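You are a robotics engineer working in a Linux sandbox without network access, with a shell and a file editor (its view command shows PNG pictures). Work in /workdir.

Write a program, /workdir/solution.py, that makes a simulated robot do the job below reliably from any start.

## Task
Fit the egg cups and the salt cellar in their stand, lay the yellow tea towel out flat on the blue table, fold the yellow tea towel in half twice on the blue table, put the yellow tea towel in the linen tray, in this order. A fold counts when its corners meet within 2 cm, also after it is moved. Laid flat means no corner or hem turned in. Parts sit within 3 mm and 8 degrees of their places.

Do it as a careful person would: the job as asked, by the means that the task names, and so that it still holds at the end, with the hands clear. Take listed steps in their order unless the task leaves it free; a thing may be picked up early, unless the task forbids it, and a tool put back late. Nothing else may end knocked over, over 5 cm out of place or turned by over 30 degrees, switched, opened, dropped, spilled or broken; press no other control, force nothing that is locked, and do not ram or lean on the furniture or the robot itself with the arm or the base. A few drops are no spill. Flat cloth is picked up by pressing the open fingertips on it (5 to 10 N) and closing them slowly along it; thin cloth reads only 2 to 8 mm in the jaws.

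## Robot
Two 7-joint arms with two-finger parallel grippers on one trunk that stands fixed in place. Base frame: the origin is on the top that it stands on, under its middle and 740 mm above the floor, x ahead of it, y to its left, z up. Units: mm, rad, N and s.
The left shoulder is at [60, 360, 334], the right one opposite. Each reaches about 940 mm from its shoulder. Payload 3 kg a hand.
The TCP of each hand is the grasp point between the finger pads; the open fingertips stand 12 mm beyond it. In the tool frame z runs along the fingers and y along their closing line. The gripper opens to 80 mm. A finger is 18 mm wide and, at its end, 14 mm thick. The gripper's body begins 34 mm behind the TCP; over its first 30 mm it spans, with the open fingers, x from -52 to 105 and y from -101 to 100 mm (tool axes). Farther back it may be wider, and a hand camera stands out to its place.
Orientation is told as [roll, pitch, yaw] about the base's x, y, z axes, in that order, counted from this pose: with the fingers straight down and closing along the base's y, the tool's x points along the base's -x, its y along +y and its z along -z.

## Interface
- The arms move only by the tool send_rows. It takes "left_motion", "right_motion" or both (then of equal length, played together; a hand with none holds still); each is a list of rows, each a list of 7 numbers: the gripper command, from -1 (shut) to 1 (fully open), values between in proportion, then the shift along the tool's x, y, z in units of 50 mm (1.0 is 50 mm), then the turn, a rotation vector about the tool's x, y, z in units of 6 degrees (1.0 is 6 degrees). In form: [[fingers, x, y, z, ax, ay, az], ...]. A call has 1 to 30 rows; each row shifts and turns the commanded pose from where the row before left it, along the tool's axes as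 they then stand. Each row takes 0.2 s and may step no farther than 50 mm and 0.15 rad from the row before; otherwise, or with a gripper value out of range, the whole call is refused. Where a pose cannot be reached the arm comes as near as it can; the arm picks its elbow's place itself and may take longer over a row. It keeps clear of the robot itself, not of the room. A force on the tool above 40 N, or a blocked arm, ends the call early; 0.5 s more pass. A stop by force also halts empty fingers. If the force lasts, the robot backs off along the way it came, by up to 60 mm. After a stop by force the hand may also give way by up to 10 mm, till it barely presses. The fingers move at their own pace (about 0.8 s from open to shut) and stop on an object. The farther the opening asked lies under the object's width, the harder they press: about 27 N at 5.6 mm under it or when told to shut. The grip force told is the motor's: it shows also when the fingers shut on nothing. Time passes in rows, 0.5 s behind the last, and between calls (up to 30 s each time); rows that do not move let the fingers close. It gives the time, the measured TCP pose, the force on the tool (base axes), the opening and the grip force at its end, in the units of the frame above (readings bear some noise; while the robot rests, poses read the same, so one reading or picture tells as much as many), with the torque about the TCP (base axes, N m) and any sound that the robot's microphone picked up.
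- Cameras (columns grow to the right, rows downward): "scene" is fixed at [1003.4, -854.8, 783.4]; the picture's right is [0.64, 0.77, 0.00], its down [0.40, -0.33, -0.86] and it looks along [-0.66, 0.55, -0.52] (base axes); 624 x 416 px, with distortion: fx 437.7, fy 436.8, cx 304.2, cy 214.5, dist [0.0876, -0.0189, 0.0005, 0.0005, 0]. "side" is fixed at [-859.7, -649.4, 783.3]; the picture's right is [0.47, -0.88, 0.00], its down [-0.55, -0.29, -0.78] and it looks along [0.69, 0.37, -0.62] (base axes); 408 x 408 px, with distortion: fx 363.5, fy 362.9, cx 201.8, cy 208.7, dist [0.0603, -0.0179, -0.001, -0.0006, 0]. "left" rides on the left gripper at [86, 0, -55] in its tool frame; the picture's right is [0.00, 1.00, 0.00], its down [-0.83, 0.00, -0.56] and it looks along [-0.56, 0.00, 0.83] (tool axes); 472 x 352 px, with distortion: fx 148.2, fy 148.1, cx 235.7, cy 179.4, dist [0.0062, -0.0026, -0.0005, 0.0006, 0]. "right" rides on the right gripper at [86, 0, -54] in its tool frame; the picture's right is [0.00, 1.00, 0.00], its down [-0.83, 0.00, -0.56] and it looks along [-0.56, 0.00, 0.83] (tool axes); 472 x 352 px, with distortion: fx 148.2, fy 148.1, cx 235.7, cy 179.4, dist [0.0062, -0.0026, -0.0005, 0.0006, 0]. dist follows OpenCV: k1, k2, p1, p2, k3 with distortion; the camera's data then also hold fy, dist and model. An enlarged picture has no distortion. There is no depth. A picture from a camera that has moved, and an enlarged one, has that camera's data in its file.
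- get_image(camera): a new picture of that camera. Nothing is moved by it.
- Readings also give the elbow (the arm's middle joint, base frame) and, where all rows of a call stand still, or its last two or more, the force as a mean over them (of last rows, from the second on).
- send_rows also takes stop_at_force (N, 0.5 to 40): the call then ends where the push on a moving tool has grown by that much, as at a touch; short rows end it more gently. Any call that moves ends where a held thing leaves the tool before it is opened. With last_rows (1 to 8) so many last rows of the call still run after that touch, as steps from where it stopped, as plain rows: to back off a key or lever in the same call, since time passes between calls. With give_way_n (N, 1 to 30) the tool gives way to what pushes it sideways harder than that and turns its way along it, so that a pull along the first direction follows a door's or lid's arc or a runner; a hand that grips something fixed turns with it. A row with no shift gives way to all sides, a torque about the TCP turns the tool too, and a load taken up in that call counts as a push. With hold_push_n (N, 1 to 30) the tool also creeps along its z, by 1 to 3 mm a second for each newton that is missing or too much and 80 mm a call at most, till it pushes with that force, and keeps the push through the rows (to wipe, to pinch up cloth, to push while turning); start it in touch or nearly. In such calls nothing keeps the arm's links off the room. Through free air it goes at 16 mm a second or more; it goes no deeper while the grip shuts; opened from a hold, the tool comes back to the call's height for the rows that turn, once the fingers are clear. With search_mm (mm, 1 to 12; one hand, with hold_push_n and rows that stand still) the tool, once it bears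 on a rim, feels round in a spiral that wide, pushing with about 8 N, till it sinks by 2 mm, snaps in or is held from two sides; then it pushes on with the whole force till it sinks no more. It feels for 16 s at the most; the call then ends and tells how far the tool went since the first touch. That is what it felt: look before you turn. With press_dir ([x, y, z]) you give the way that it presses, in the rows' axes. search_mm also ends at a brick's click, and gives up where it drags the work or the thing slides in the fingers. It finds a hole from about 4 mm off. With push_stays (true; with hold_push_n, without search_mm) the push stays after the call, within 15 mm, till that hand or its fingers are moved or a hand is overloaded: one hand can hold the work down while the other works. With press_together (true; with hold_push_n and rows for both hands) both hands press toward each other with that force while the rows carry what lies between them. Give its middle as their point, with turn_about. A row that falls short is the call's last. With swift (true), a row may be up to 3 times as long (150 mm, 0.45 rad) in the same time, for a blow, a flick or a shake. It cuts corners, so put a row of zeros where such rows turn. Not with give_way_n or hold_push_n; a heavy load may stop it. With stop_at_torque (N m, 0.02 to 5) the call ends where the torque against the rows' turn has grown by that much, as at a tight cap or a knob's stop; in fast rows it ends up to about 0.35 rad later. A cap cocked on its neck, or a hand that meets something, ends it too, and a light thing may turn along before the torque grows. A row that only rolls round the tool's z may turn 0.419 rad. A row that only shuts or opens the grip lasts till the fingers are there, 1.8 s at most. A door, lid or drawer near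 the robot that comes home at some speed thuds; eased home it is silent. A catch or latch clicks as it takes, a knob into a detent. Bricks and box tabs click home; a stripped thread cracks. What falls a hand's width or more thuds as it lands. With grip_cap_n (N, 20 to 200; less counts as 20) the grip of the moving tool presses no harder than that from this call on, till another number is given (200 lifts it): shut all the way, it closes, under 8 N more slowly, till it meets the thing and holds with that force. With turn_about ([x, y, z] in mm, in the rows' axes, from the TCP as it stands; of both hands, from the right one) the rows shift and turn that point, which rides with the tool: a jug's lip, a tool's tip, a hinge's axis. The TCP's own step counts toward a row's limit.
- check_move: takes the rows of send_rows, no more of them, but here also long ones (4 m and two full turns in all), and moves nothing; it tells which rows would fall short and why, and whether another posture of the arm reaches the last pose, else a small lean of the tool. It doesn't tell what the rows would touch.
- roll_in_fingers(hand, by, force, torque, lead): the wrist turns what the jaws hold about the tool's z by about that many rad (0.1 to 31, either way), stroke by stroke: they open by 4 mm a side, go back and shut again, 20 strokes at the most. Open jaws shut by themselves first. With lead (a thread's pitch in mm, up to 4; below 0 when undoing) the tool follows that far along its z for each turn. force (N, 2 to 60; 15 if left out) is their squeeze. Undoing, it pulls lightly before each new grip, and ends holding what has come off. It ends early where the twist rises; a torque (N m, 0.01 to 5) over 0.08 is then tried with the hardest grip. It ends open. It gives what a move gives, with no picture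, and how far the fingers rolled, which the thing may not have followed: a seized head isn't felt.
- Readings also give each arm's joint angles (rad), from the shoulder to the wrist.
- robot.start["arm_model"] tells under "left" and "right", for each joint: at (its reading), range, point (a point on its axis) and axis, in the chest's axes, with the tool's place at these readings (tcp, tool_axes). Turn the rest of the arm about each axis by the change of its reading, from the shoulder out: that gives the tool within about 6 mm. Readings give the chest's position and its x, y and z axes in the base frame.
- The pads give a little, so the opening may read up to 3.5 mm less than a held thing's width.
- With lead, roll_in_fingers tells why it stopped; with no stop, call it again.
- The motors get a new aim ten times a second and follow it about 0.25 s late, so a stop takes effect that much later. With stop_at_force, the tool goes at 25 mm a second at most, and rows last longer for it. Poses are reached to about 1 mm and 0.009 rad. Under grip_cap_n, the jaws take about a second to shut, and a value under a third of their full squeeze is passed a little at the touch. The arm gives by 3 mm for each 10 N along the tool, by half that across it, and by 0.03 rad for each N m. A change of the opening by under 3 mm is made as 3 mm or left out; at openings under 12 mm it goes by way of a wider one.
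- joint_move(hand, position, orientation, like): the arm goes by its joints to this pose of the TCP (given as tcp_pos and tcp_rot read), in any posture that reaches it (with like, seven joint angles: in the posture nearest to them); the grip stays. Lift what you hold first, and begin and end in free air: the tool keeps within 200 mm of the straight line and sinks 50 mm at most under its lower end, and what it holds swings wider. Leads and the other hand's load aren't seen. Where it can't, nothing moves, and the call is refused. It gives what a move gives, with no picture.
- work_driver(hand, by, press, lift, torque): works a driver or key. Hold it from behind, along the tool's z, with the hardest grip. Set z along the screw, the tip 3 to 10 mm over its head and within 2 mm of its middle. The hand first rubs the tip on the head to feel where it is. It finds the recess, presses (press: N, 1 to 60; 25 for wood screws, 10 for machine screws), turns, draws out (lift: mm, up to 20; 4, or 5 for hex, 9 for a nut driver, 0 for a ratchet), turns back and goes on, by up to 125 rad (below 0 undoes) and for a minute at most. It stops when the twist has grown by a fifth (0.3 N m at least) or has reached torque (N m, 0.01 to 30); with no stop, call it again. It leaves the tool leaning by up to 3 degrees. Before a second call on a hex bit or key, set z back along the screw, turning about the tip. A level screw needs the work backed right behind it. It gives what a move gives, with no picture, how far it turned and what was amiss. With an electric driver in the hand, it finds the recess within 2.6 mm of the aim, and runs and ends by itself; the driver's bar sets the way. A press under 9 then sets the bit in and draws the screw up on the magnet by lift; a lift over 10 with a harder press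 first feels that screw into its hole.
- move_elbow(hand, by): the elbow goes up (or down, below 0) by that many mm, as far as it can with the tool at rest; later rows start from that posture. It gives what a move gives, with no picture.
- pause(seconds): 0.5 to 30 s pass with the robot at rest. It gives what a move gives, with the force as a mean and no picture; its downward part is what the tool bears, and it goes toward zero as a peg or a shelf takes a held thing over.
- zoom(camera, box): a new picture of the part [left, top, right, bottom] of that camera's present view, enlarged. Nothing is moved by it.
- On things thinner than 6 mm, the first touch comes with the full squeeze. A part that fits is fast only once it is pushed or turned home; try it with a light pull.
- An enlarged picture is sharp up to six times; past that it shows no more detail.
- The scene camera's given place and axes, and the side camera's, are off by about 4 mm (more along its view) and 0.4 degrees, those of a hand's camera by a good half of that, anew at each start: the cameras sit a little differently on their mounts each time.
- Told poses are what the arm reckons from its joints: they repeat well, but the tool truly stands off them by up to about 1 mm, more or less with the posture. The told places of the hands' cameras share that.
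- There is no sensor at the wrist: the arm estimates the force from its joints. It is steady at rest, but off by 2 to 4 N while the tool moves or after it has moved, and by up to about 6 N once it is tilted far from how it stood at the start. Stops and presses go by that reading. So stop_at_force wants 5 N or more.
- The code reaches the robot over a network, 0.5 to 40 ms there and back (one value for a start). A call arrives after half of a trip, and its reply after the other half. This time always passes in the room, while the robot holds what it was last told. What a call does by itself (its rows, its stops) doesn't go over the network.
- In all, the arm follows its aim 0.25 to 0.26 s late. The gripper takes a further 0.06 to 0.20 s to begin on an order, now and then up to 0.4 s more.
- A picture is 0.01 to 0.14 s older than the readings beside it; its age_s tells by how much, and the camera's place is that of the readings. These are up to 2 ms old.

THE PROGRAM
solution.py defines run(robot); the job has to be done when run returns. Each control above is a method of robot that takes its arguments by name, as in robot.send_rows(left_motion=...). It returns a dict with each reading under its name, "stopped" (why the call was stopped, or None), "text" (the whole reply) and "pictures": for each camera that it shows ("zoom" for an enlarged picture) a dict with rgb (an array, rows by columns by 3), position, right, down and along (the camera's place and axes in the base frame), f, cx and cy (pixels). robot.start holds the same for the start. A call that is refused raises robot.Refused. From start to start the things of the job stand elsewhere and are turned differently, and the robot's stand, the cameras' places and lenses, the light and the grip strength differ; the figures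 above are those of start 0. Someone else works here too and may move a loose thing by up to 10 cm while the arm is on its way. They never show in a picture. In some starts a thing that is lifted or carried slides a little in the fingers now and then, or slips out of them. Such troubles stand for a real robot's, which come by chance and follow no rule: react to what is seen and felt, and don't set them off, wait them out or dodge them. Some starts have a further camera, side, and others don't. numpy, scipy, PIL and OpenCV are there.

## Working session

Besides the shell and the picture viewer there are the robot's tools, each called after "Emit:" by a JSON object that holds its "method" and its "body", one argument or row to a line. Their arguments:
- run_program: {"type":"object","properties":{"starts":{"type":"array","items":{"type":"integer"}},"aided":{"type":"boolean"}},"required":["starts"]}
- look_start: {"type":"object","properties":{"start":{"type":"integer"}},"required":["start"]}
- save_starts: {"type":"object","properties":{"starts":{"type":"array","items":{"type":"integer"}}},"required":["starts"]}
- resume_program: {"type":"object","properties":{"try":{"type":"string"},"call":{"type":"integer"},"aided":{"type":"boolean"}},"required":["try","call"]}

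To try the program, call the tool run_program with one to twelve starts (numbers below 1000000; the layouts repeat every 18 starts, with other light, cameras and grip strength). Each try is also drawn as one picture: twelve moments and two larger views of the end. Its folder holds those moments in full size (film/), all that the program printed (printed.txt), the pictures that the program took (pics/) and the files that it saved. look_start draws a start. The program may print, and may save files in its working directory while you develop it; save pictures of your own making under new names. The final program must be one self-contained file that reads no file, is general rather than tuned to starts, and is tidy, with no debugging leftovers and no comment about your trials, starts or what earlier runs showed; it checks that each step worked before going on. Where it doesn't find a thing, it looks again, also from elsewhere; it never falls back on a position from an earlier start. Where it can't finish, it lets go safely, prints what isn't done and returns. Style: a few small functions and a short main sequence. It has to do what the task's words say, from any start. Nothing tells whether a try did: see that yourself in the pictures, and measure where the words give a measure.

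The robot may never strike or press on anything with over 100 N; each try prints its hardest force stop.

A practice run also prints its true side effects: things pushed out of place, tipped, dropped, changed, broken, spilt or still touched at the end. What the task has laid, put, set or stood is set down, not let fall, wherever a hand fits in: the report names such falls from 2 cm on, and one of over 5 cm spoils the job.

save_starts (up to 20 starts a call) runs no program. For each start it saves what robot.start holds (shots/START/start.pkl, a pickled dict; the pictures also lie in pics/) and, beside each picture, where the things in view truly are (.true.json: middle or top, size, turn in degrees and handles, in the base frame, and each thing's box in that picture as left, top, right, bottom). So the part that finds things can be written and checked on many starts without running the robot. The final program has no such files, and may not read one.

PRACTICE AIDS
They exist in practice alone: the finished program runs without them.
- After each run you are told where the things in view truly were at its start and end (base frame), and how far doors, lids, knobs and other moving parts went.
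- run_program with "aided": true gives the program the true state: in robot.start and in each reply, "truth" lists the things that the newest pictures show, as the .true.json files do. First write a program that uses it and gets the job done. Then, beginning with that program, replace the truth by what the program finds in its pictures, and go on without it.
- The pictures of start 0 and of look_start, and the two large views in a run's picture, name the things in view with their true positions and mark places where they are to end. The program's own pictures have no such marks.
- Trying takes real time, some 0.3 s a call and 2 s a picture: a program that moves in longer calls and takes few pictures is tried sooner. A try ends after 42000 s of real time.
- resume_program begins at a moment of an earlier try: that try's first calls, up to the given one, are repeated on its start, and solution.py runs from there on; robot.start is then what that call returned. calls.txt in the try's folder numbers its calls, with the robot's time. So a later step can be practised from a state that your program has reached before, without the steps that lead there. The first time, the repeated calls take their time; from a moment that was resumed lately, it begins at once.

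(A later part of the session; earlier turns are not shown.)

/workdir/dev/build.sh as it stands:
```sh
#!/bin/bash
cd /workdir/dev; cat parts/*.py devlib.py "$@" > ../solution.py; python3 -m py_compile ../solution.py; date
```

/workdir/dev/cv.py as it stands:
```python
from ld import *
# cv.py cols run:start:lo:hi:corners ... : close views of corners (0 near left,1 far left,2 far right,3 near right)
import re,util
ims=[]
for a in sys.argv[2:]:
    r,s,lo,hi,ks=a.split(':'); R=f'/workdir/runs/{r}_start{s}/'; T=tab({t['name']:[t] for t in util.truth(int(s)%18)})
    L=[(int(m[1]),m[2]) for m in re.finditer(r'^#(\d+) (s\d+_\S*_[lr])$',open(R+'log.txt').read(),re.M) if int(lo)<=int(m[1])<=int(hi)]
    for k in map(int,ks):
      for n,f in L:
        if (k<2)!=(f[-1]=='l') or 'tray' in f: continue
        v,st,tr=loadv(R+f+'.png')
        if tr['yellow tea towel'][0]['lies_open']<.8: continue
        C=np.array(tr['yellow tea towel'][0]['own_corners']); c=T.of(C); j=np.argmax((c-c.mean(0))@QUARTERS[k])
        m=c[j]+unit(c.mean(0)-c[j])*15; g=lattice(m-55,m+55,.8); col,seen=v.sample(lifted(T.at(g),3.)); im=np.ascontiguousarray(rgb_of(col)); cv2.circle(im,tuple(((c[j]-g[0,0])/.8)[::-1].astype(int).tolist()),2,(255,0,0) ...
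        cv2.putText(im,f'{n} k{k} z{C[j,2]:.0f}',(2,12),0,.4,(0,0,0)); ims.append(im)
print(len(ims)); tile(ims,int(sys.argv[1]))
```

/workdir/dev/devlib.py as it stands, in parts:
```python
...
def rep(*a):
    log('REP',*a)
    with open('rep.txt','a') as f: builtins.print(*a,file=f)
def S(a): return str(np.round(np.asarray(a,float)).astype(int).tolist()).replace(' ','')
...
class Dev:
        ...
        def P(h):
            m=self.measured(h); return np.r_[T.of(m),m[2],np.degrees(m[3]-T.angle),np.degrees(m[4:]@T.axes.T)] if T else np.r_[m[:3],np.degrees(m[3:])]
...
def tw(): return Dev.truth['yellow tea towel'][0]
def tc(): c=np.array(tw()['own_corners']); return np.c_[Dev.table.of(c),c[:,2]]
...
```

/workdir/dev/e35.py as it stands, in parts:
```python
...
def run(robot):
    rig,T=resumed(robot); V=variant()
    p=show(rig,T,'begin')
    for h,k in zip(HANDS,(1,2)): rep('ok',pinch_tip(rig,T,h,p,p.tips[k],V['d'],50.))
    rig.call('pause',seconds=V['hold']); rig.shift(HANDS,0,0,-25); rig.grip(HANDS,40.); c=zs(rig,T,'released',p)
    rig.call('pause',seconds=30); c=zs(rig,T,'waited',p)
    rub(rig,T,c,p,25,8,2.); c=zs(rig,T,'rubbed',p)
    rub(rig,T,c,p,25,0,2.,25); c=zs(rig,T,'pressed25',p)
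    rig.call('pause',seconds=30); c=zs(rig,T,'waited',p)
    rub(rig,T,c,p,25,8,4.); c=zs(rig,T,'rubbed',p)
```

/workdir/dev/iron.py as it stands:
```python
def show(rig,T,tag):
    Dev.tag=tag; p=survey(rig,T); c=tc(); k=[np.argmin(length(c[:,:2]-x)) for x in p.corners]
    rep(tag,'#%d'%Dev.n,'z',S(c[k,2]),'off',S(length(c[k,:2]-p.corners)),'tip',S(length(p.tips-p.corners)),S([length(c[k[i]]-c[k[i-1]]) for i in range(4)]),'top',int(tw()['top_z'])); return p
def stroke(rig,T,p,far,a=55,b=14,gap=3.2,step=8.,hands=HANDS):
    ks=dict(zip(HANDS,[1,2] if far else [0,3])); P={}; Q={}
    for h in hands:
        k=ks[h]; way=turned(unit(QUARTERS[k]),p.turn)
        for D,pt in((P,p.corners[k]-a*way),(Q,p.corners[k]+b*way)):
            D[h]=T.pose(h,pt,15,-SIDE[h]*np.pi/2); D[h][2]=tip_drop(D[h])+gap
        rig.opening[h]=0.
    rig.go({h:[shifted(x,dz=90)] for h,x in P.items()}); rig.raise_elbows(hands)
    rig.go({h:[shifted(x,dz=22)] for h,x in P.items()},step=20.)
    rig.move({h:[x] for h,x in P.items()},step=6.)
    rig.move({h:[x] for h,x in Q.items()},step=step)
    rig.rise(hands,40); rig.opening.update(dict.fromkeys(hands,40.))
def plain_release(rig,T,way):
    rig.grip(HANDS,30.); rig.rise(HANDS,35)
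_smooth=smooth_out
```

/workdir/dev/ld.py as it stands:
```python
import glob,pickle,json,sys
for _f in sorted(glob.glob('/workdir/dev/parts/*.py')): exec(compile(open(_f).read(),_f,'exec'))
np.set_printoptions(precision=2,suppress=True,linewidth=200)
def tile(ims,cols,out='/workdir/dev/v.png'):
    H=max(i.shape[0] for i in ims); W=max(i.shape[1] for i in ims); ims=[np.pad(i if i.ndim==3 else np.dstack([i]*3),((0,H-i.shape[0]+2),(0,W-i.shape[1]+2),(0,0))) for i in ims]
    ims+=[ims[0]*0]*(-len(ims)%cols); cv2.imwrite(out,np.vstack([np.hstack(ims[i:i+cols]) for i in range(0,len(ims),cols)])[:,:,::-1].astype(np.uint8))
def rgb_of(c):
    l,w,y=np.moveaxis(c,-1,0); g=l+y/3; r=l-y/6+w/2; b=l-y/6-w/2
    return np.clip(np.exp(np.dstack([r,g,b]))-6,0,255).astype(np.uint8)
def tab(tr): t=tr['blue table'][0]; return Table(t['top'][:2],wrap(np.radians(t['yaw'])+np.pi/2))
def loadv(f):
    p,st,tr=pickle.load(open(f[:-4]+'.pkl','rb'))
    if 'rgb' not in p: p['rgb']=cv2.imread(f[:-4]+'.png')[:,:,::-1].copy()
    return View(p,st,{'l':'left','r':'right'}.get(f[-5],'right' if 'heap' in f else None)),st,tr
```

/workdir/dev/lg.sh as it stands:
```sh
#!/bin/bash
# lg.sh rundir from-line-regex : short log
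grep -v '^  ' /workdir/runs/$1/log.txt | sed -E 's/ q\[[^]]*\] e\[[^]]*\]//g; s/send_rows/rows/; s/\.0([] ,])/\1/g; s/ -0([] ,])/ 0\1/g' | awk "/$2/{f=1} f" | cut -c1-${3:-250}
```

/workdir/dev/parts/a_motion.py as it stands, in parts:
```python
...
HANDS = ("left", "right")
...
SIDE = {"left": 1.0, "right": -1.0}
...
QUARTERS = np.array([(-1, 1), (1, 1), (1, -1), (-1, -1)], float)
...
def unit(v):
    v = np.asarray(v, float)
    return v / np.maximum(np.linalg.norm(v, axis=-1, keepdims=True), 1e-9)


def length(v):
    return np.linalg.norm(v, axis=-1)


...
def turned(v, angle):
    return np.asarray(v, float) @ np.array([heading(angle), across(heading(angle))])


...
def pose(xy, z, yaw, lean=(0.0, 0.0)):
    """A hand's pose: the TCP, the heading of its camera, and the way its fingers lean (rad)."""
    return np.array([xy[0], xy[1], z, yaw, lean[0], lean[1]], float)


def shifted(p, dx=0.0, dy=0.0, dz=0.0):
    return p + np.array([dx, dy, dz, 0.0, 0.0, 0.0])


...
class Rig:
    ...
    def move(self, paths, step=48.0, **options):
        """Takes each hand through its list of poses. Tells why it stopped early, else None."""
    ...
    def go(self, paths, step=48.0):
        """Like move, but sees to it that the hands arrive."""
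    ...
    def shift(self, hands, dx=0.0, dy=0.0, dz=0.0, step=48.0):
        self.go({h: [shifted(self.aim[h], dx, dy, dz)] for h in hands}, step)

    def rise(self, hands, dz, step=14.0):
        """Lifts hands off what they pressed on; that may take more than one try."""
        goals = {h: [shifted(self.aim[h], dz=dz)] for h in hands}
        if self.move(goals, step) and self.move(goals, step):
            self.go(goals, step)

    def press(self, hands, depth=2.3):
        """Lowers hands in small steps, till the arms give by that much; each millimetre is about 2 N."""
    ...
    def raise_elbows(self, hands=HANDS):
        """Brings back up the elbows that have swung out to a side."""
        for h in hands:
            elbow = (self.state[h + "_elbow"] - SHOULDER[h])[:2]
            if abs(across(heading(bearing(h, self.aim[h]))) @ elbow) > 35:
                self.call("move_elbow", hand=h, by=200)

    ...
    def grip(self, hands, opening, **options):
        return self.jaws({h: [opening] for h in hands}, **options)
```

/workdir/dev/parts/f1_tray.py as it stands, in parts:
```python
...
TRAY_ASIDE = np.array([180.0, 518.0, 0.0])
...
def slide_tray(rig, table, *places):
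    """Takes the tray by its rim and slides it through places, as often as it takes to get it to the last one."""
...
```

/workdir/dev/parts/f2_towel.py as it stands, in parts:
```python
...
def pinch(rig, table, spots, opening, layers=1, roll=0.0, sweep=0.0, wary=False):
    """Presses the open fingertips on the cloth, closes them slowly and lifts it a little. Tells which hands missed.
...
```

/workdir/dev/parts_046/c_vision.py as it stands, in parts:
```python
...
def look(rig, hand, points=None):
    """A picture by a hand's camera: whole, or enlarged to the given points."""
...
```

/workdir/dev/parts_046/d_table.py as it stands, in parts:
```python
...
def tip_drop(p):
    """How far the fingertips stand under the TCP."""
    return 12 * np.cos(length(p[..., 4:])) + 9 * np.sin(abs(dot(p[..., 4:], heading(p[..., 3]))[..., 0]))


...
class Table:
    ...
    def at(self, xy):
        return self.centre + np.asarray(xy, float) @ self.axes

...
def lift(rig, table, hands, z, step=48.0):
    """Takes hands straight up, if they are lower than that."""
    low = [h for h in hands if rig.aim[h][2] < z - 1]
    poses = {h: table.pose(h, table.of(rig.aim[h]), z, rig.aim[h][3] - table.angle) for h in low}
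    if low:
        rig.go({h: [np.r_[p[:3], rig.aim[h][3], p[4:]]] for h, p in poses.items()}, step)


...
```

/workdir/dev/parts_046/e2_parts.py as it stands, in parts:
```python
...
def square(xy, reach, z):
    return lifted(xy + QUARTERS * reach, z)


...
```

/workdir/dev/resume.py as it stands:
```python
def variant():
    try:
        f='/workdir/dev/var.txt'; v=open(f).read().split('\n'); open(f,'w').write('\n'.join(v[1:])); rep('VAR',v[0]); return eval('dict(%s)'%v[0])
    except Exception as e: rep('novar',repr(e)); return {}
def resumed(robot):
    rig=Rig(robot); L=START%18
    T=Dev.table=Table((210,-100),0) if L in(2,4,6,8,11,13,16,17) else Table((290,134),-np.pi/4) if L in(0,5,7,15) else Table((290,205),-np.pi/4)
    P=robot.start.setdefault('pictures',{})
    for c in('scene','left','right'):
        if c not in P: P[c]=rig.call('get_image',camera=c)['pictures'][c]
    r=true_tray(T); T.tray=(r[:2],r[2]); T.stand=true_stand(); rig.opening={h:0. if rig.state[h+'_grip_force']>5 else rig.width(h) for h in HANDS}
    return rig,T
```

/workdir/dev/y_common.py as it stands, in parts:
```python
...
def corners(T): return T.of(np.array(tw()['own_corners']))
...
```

View /workdir/dev/v.png

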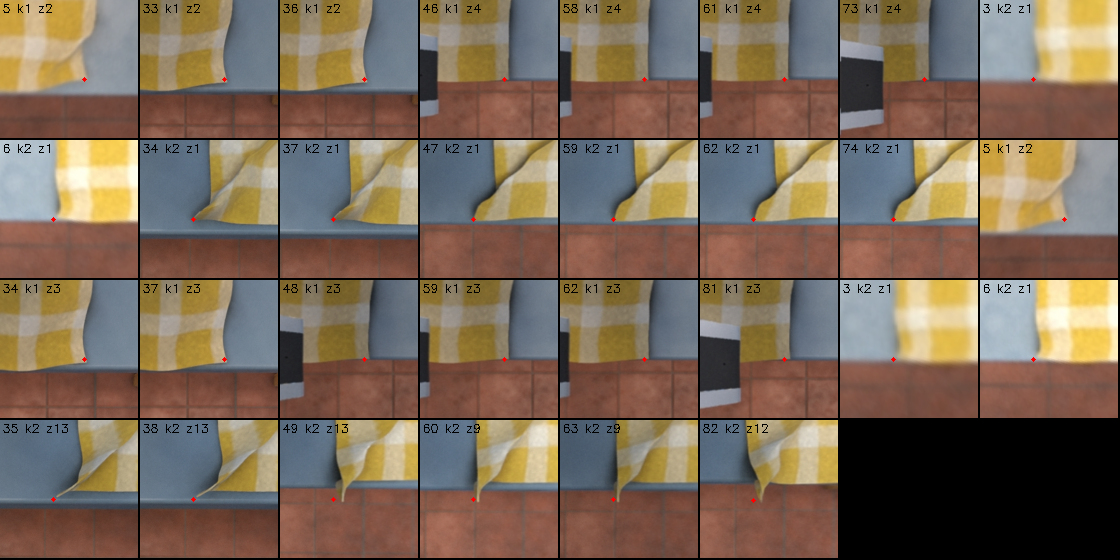

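```bash
cd /workdir/dev && cat >> iron.py <<'E'
def zs(rig,T,tag,p0):
    lift(rig,T,HANDS,130); Dev.tag=tag
    for h,k in zip(HANDS,(1,2)): look(rig,h,square(T.at(p0.corners[k]),70,5))
    c=tc(); k=[np.argmin(length(c[:,:2]-x)) for x in p0.corners]; rep(tag,'#%d'%Dev.n,S(c[k[1]]),S(c[k[2]]),S([length(c[k[i]]-c[k[i-1]]) for i in range(1,4)]),'top',int(tw()['top_z'])); return c[k]
def ramp(rig,T,p,far,prof,depth=2.):
    ks=dict(zip(HANDS,[1,2] if far else [0,3])); P={}
    for h,k in ks.items():
        way=turned(unit(QUARTERS[k]),p.turn); P[h]=[]; rig.opening[h]=0.
        for a,z in prof:
            x=T.pose(h,p.corners[k]+a*way,15,-SIDE[h]*np.pi/2); x[2]=tip_drop(x)+z; P[h].append(x)
    rig.go({h:[shifted(x[0],dz=80)] for h,x in P.items()}); rig.raise_elbows()
    rig.go({h:[x[0]] for h,x in P.items()},step=25.); rig.move({h:x[1:] for h,x in P.items()},step=7.)
    if depth: rig.press(HANDS,depth)
    rig.rise(HANDS,40)
E
cat > e36.py <<'E'
@guarded
def run(robot):
    rig,T=resumed(robot)
    p=show(rig,T,'begin')
    slide_tray(rig,T,(110.,445.,np.pi/2*np.sign(T.tray[1])),(165.,490.,.4*np.sign(T.tray[1])),TRAY_ASIDE) if 0 else None
    rep(S(np.r_[T.tray]*[1,1,57.3]))
    for i in range(2):
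        sp={h:(p.corners[k]-unit(QUARTERS[k])*(20,12)[i],-unit(QUARTERS[k])) for h,k in zip(HANDS,(1,2))}
        rig.go({h:[T.pose(h,sp[h][0],130,-SIDE[h]*np.pi*.25)] for h in HANDS})
        pinch(rig,T,sp,50.,roll=.025); rig.shift(HANDS,*(-14*T.axes[0]),-32); rig.grip(HANDS,30.); p=show(rig,T,'released')
        for j in range(2):
            ramp(rig,T,p,True,[(-50,10),(-16,9),(-5,3)]); p=show(rig,T,'ramp')
E
./build.sh cupdev.py clothdev.py resume.py iron.py e36.py
```

```text
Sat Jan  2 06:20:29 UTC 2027
```

Emit:
{"method": "resume_program", "body": {
  "try": "029_start115",
  "call": 309,
  "aided": true
}}

```text
start 115: the program ran to its end; ended at 625 s after 90 calls; force stops 1, the hardest at 48 N; side effects: none; picture: runs/056_start115/film.png
truly, at the start (base frame, mm): egg cup stand middle [238.0, -251.0, 8.0], turned -89.0 degrees; banded egg cup middle [-16.0, -155.0, 26.0], turned 48.0 degrees; banded egg cup middle [132.0, -134.0, 26.0], turned 50.0 degrees; banded egg cup middle [337.0, -92.0, 26.0], turned -60.0 degrees; banded egg cup middle [78.0, -209.0, 26.0], turned -65.0 degrees; blue salt cellar middle [414.0, -118.0, 35.0], turned 86.0 degrees; yellow tea towel middle [-417.0, -422.0, 23.0], its own corners [[-261.0, -449.0, 1.0], [-377.0, -443.0, 1.0], [-454.0, -329.0, 24.0], [-500.0, -543.0, 1.0]], 25% lying open; linen tray inside top [625.0, 361.0, 5.0], turned -117.0 degrees
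truly, at the end (base frame, mm): egg cup stand middle [241.0, -248.0, 8.0], turned -89.0 degrees; banded egg cup middle [279.0, -207.0, 34.0], turned 3.0 degrees; banded egg cup middle [202.0, -289.0, 34.0], turned 171.0 degrees; banded egg cup middle [281.0, -288.0, 34.0], turned -150.0 degrees; banded egg cup middle [199.0, -208.0, 34.0], turned -50.0 degrees; blue salt cellar middle [241.0, -248.0, 43.0], turned 116.0 degrees; yellow tea towel middle [554.0, 58.0, -1.0], its own corners [[481.0, -224.0, -26.0], [248.0, 2.0, 1.0], [607.0, 355.0, 5.0], [834.0, 108.0, -22.0]], 92% lying open; blue table top [290.0, 134.0, 0.0], turned -135.0 degrees; linen tray inside top [513.0, 547.0, 5.0], turned -138.0 degrees
```

```bash
cd /workdir/dev && grep -v '^sv' ../runs/056_start115/rep.txt | cut -c1-170; python3 cv.py 7 056:115:4:999:12
```

```text
begin #6 z [8,2,1,1] off [6,11,3,6] tip [6,11,0,2] [506,339,501,349] top 11
[-134,450,-3]
!48 N  #15 begin
pinch begin l2.6/30 r0.7/0
released #26 z [5,6,1,1] off [5,18,6,5] tip [5,15,1,3] [508,330,498,346] top 13
ramp #37 z [5,5,1,1] off [5,21,8,4] tip [5,16,1,3] [508,333,496,347] top 13
ramp #48 z [5,5,1,1] off [5,22,8,4] tip [5,16,1,3] [508,334,496,347] top 13
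pinch ramp l2.3/30 r2.3/16
released #67 z [5,-22,-26,1] off [8,39,17,5] tip [6,4,2,1] [503,336,485,325] top 8
ramp #78 z [5,-23,-26,1] off [8,39,17,5] tip [5,3,2,2] [503,337,484,325] top 7
ramp #90 z [5,-22,-26,1] off [8,40,17,5] tip [5,5,1,1] [503,337,485,326] top 7
14
```

View /workdir/dev/v.png

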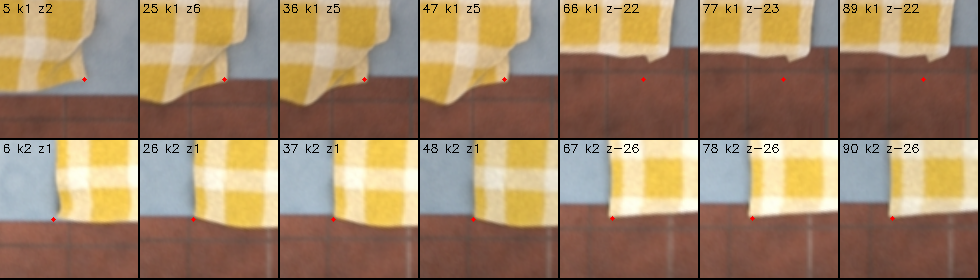

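```bash
cd /workdir/dev && grep -E '^#(42[0-7]) ' ../runs/051_start148/log.txt | grep -v ' s[0-9]' | cut -c1-420 | tail -5; grep 'blocked' ../runs/051_start148/log.txt | tail -1 | cut -c1-300; ./lg.sh 051_start154 '>> fold_again' 170 | head -32
```

```text
#423 send_rows t 598.7 l [40.6 305.4 129.6 -89.2 -0.4 26.9] F[-2,-4,0] w29.6/0.0 q[0.51,-0.28,0.38,2.96,-0.27,0.83,-0.48] e[35,340,659] r [45.6 -153.7 131.2 90.8 0.5 -41.5] F[0,0,1] w29.6/0.2 q[0.19,-0.27,0.67,2.95,-0.39,0.98,-0.47] e[30,-314,656] 
#424 send_rows t 599.6 l [40.9 305.2 103.3 -89.3 1.0 19.3] F[-1,-4,0] w49.4/0.2 q[0.47,-0.23,0.35,3.03,-0.31,0.58,-0.48] e[50,334,659] r [44.7 -154.0 105.4 90.7 1.4 -33.2] F[-1,-2,0] w49.4/0.1 q[0.16,-0.25,0.63,3.03,-0.42,0.75,-0.46] e[38,-314,657] 
#425 move_elbo t 600.4 r [44.9 -154.0 105.6 90.7 1.4 -33.2] F[-1,-2,0] w49.4/0.1 q[0.16,-0.25,0.63,3.03,-0.42,0.75,-0.46] e[38,-314,657] 
#426 send_rows t 601.3 l [41.7 304.8 94.7 -89.3 0.9 19.3] F[-2,-3,-1] w49.4/0.0 q[0.43,-0.19,0.36,3.02,-0.35,0.55,-0.45] e[63,326,659] r [46.8 -154.0 97.1 90.7 1.4 -33.2] F[0,-2,0] w49.4/0.1 q[0.11,-0.2,0.65,3.02,-0.48,0.73,-0.41] e[55,-310,657] stopped in row 2 (right hand): the arm was blocked (arm near the robot's body); the comman
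#427 send_rows t 602.2 l [41.9 304.8 94.8 -89.3 1.0 19.3] F[-2,-3,-1] w39.5/0.0 q[0.43,-0.19,0.36,3.02,-0.35,0.55,-0.45] e[63,326,659] 
REP P#426 Beginning again with the towel, because stopped in row 2 (right hand): the arm was blocked (arm near the robot's body); the commanded pose is now the measured one
>> fold_again
#398 rows t 624.8 l [168.2 24.9 200.8 0.1 -0.1 0] F[0,0,-1] w22.3/0 r [259.4 -234.9 299.9 90.1 -0.1 -6.8] F[0,0,0] w22.3/0.1 
#399 rows t 626 l [169.1 24.2 101 0.1 0 0] F[-1,0,1] w22.3/0.1 
>> grip_edge
>> travel
#400 joint_mov t 629.5 r [385.4 24.5 127.2 90 -45.7 -0.3] F[1,-1,0] w22.3/0 
#401 rows t 630.4 r [417.8 24.9 52 90.1 -46.2 0.1] F[0,1,-2] w79.5/0 
#402 rows t 632.3 r [365.6 24.9 -1.2 90.1 -46.1 0.2] F[2,0,-1] w79.5/0 
#403 rows t 634.5 r [365.3 25 42.6 90.1 -46.1 0.2] F[1,-1,-3] w79.6/0 
#404 rows t 636.8 r [392.4 25.3 14.7 90 -46.2 0.5] F[1,0,4] w5.2/27.3 
>> pinch
#405 rows t 638 l [168.2 24.2 103 0.1 0 0] F[0,0,0] w58.3/0.1 
#406 rows t 639.2 l [168.7 24.3 43.5 0.1 0 0] F[0,1,1] w58.3/0 
#407 rows t 640.7 l [168.6 24.6 18.6 0 0 0] F[0,0,1] w58.3/0.1 
#408 rows t 641.4 l [168.6 24.9 17.1 0.1 0 0] F[0,0,0] w58.3/0.1 
#409 rows t 642.1 l [168.6 24.9 15 0.1 0 0] F[0,0,0] w58.3/0 
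#410 rows t 642.9 l [168.9 24.8 14.6 0.1 0 0] F[0,0,2] w58.3/0.1 
#411 rows t 643.6 l [169.1 25 14.6 0.1 0.1 0] F[-1,0,5] w58.3/0 
#412 rows t 652.9 l [169.6 25 14.5 -0.3 0.4 0] F[-1,-1,5] w3.4/4.9 
#413 rows t 654.1 l [169.2 25.2 15.8 -0.3 -0.1 0.1] F[0,-1,0] w1.6/41.4 
#414 rows t 655.2 l [169 24.8 54.2 -0.3 -0.1 0.1] F[1,-1,-1] w1.6/41.1 
REP pinch fold_again l1.6/41
#415 rows t 657 l [133.8 24.6 51.4 -0.1 4.7 0.2] F[1,-1,-1] w1.6/41.4 r [357.8 25.5 45.2 89.9 -45.9 0.4] F[0,-3,-1] w4.6/25.4 
#416 rows t 658.1 r [357.7 25.2 45 89.9 -45.9 0.3] F[0,-4,-1] w23.7/0 
#417 rows t 659.4 r [408.6 25.1 53.4 89.9 -46 0.4] F[0,0,0] w23.7/0 
#418 rows t 662.8 r [375.5 24.8 79.7 180 -4.8 0.2] F[0,-1,-1] w80.0/0 
#419 rows t 663.9 r [355 25.8 26.2 179.8 -4.8 0.1] F[1,0,-1] w80.0/0.1 
#420 rows t 672.4 r [354.9 25.6 25.8 179.8 -4.9 0.1] F[1,0,-1] w2.2/8.9 
#421 rows t 673.1 r [354.7 24.7 50.1 179.8 -4.8 0.1] F[1,0,-1] w2.2/8.8 
>> lay_hanging
#422 s67_ruck_s
#423 rows t 674.7 l [131.9 24.1 220.7 -0.1 4.7 0.2] F[1,0,-1] w1.5/41.1 r [356.5 24.1 220 179.8 -4.8 0.3] F[-1,0,0] w2.2/8.8 
```

```bash
cd /workdir/runs && for d in $(grep -l FOLD2 0[34]*/rep.txt 05*/rep.txt | xargs -n1 dirname); do echo "$d: $(grep -E 'pinch fold_again|pinch_fold' $d/rep.txt | sed 's/pinch //' | tr '\n' ' ') R:$(grep -B4 '>> lay_hanging' $d/log.txt | grep -oE ' r \[.*w[0-9.]+/[0-9.]+' | tail -1 | grep -oE 'w[0-9.]+/[0-9.]+') $(grep -E '^FOLD2|^LOADED' $d/rep.txt | grep -oE '^FOLD2 \[[0-9,]*\]|\[[0-9,]*\]$' | tr '\n' ' ')"; done | cut -c1-200; ls /workdir/runs | tr '\n' ' ' | sed 's/_start/:/g' | grep -oE '0(3[0-9]|4[0-9]):[0-9]+' | tr '\n' ' '
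```

```text
046_start143:  R:w2.4/36.7 FOLD2 [12,6,346,345,352,339] 
051_start154: fold_again l1.6/41  R:w2.2/8.8 FOLD2 [251,286,109,65,206,334] 
030:115 031:115 032:115 033:115 034:115 035:2 035:7 036:115 037:115 038:115 039:115 040:115 041:115 042:115 043:115 044:115 045:113 046:126 046:127 046:128 046:129 046:130 046:131 046:137 046:139 046:140 046:141 046:142 046:143 047:115 048:130 049:115 
```

```bash
cd /workdir/runs && for d in 04[0-5]_start11*; do echo "$d: $(cat $d/rep.txt | cut -c1-110 | tr '\n' ';' | cut -c1-520)"; done; ../dev/lg.sh 044_start115 '^#' 150 | grep -E ' w[0-9]\.[0-9]/' | head -12
```

```text
040_start115: VAR f1=1,tray=1;!50 N  #10 pinch_middle;!60 N  #11 pinch_middle;pinch pinch_middle l2.6 r2.3;hang [[436,-153,41],[447,195,45],[465,190,49],[441,-158,47]] [2.6, 2.3];laid [16,13,353,348,348,353] [[400,-163,-12],[402,190,-15],[407,185,-4],[405,-163,3]];sv #26 0.49 top 8 [19,352,12,348] A0.45 [222,355] mis3 err [247,27,25,249];GAPS1 [19,12,352,348,347,353] [[397,-163,-14],[399,190,-17],[405,185,-8],[405,-163,3]];face 2.6;pinch  l3.3;ruck 14.2;hang [[439,-46,62],[450,-49,81],[448,-31,50],[431,-42,66]] [3.0, 9.6];laid [
041_start115: VAR H=110,d=55;G1 [3,8,355,349,349,355] [[353,-86,6],[354,269,1],[353,264,7],[353,-86,9]];pinch  l2.6;cone [[299,-81,6],[303,264,1],[303,258,7],[298,-81,8]] tip [276,95];ruck 4.3;hang [[398,-28,44],[416,-33,73],[426,-31,81],[394,-9,51]] [2.6, 4.3];laid [13,9,32,42,40,34];sv #32 0.27 top 29 [12,32,10,42] A0.27 [175,247] mis16 err [280,250,2,158];GAPS2 [12,10,32,42,40,33] [[337,-49,1],[306,-59,3],[300,-64,9],[332,-38,1]];
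042_start115: VAR H=110,d=45;G1 [3,8,355,349,349,355] [[353,-86,6],[354,269,1],[353,264,7],[353,-86,9]];dy -3.490332008121939;pinch  l3.0;cone [[324,-85,4],[320,269,1],[319,262,6],[324,-85,6]] [2.5 0.0 -0.8] [-2.0 -1.5 4.3];ruck 3.0;hang [[271,100,1],[408,168,-25],[456,-54,76],[423,11,46]] [3.0, 2.3];laid [152,275,75,67,212,210];sv #37 0.32 top 37 [150,79,276,66] A0.29 [173,276] mis38 err [209,83,3,154];GAPS2 [150,276,79,66,208,213] [[378,121,-86],[415,190,-74],[320,-57,4],[342,5,1]];
043_start115: VAR f1=1,H=34,z=20;!49 N  #10 pinch_middle;pinch pinch_middle l3.0 r2.6;hang [[434,-154,42],[433,194,43],[451,188,46],[438,-158,48]] [3.0, 2.6];sv #23 0.49 top 7 [11,352,12,349] A0.45 [221,356] mis2 err [246,26,28,250];GAPS1 [11,12,352,349,347,354] [[400,-159,-17],[398,193,-16],[404,187,-7],[404,-161,-7]];dy -4.0;face 2.6;pinch  l4.0;ruck [[379,-134,6],[382,164,1],[380,158,6],[377,-136,7]];ruck 4.3;hang [[435,-54,66],[443,-54,64],[460,-57,87],[424,-30,63]] [4.0, 4.3];sv #55 0.27 top 22 [11,4,36,39] A0.28 [174,253] 
044_start115: VAR f1=1,H=37,z=26,tray=1;pinch pinch_middle l3.0 r3.0;hang [[433,-153,42],[452,194,46],[465,189,49],[438,-158,48]] [3.0, 3.0];sv #22 0.49 top 7 [11,352,12,349] A0.45 [221,355] mis2 err [246,26,26,248];GAPS1 [11,12,352,349,346,355] [[398,-161,-17],[398,192,-17],[404,185,-9],[404,-163,-8]];dy -3.2;face 2.6;pinch  l2.3;ruck [[375,-134,5],[373,165,1],[373,159,6],[373,-136,7]];ruck 5.0;hang [[426,-38,60],[435,-39,56],[446,-42,71],[425,-28,62]] [2.3, 4.6];sv #54 0.26 top 21 [4,6,19,14] A0.27 [168,251] mis8 err [297,260,
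045_start113: VAR F=3.;before #5 0.22 top 64 [256,105,284,56] [[35,-33,1],[-4,64,1],[273,127,1],[220,144,11]];EXC #33 Trouble('a hand cannot get to its place') ['stroke', 'go'];
#10 rows t 520.5 l [40.6 103.2 14.3 0.4 -0.4 0] F[1,-1,1] w3.0/5.2 r [352.8 105.8 13.1 180.3 0 0.1] F[-1,0,5] w3.0/4.1 
#11 rows t 521.6 l [39.7 103.2 52.5 0.3 -0.3 0] F[1,-2,-2] w3.0/5.1 r [352.8 104.7 50.8 180.3 -0.1 0] F[-1,0,-1] w3.0/3 
#12 rows t 523.4 l [37.9 102.2 294.7 0.2 0.4 -0.1] F[3,-2,-2] w3.0/5.2 r [354.3 105.7 294.7 180.3 -0.1 0] F[-1,-1,-1] w3.0/3.4 
#13 move_elbo t 524.5 l [38.5 102.7 295.3 0.3 0.3 -0.1] F[3,-2,-1] w3.0/5.5 
#14 rows t 527.9 l [423.9 175.7 297.1 -89.8 7.8 2] F[1,-2,-1] w3.0/5 r [426.1 -137.3 295.5 90.2 -0.2 0] F[0,0,-1] w3.0/3.5 
#15 rows t 531.8 l [169.8 177 20.5 -90.1 0.3 -0.1] F[2,-3,-2] w3.0/5 r [170.5 -138.8 20.3 90.2 0.1 -0.1] F[-1,0,0] w3.0/3.3 
#27 rows t 549.9 r [393.1 11.5 14.6 90.3 -45.7 -0.1] F[-3,0,2] w2.6/31 
#31 rows t 558.5 l [165.3 14.1 14.5 -1 0.5 0.2] F[3,-1,5] w2.3/30.9 
#32 rows t 559.6 l [164.1 14.5 51.8 -1 0.3 0.2] F[3,-3,-2] w2.3/30.9 
#33 rows t 561.6 l [128.6 15 45.6 -0.9 0.3 0.2] F[4,-3,-1] w2.3/30.7 r [357.4 11.9 44.2 90.3 -45.7 -0.1] F[-1,0,2] w2.6/31.1 
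#40 rows t 572 r [351.4 11.6 26.9 179.9 0.1 -0.1] F[-1,-1,-2] w5.0/31.3 
#42 rows t 572.8 r [351.1 11.3 52.3 179.9 0.1 -0.2] F[-1,0,-2] w5.0/31 
```

```bash
cd /workdir/dev && python3 tv.py 6 3.1 051:153:215-425 051:144:300-385 051:154:447-495
```

```text
19
```

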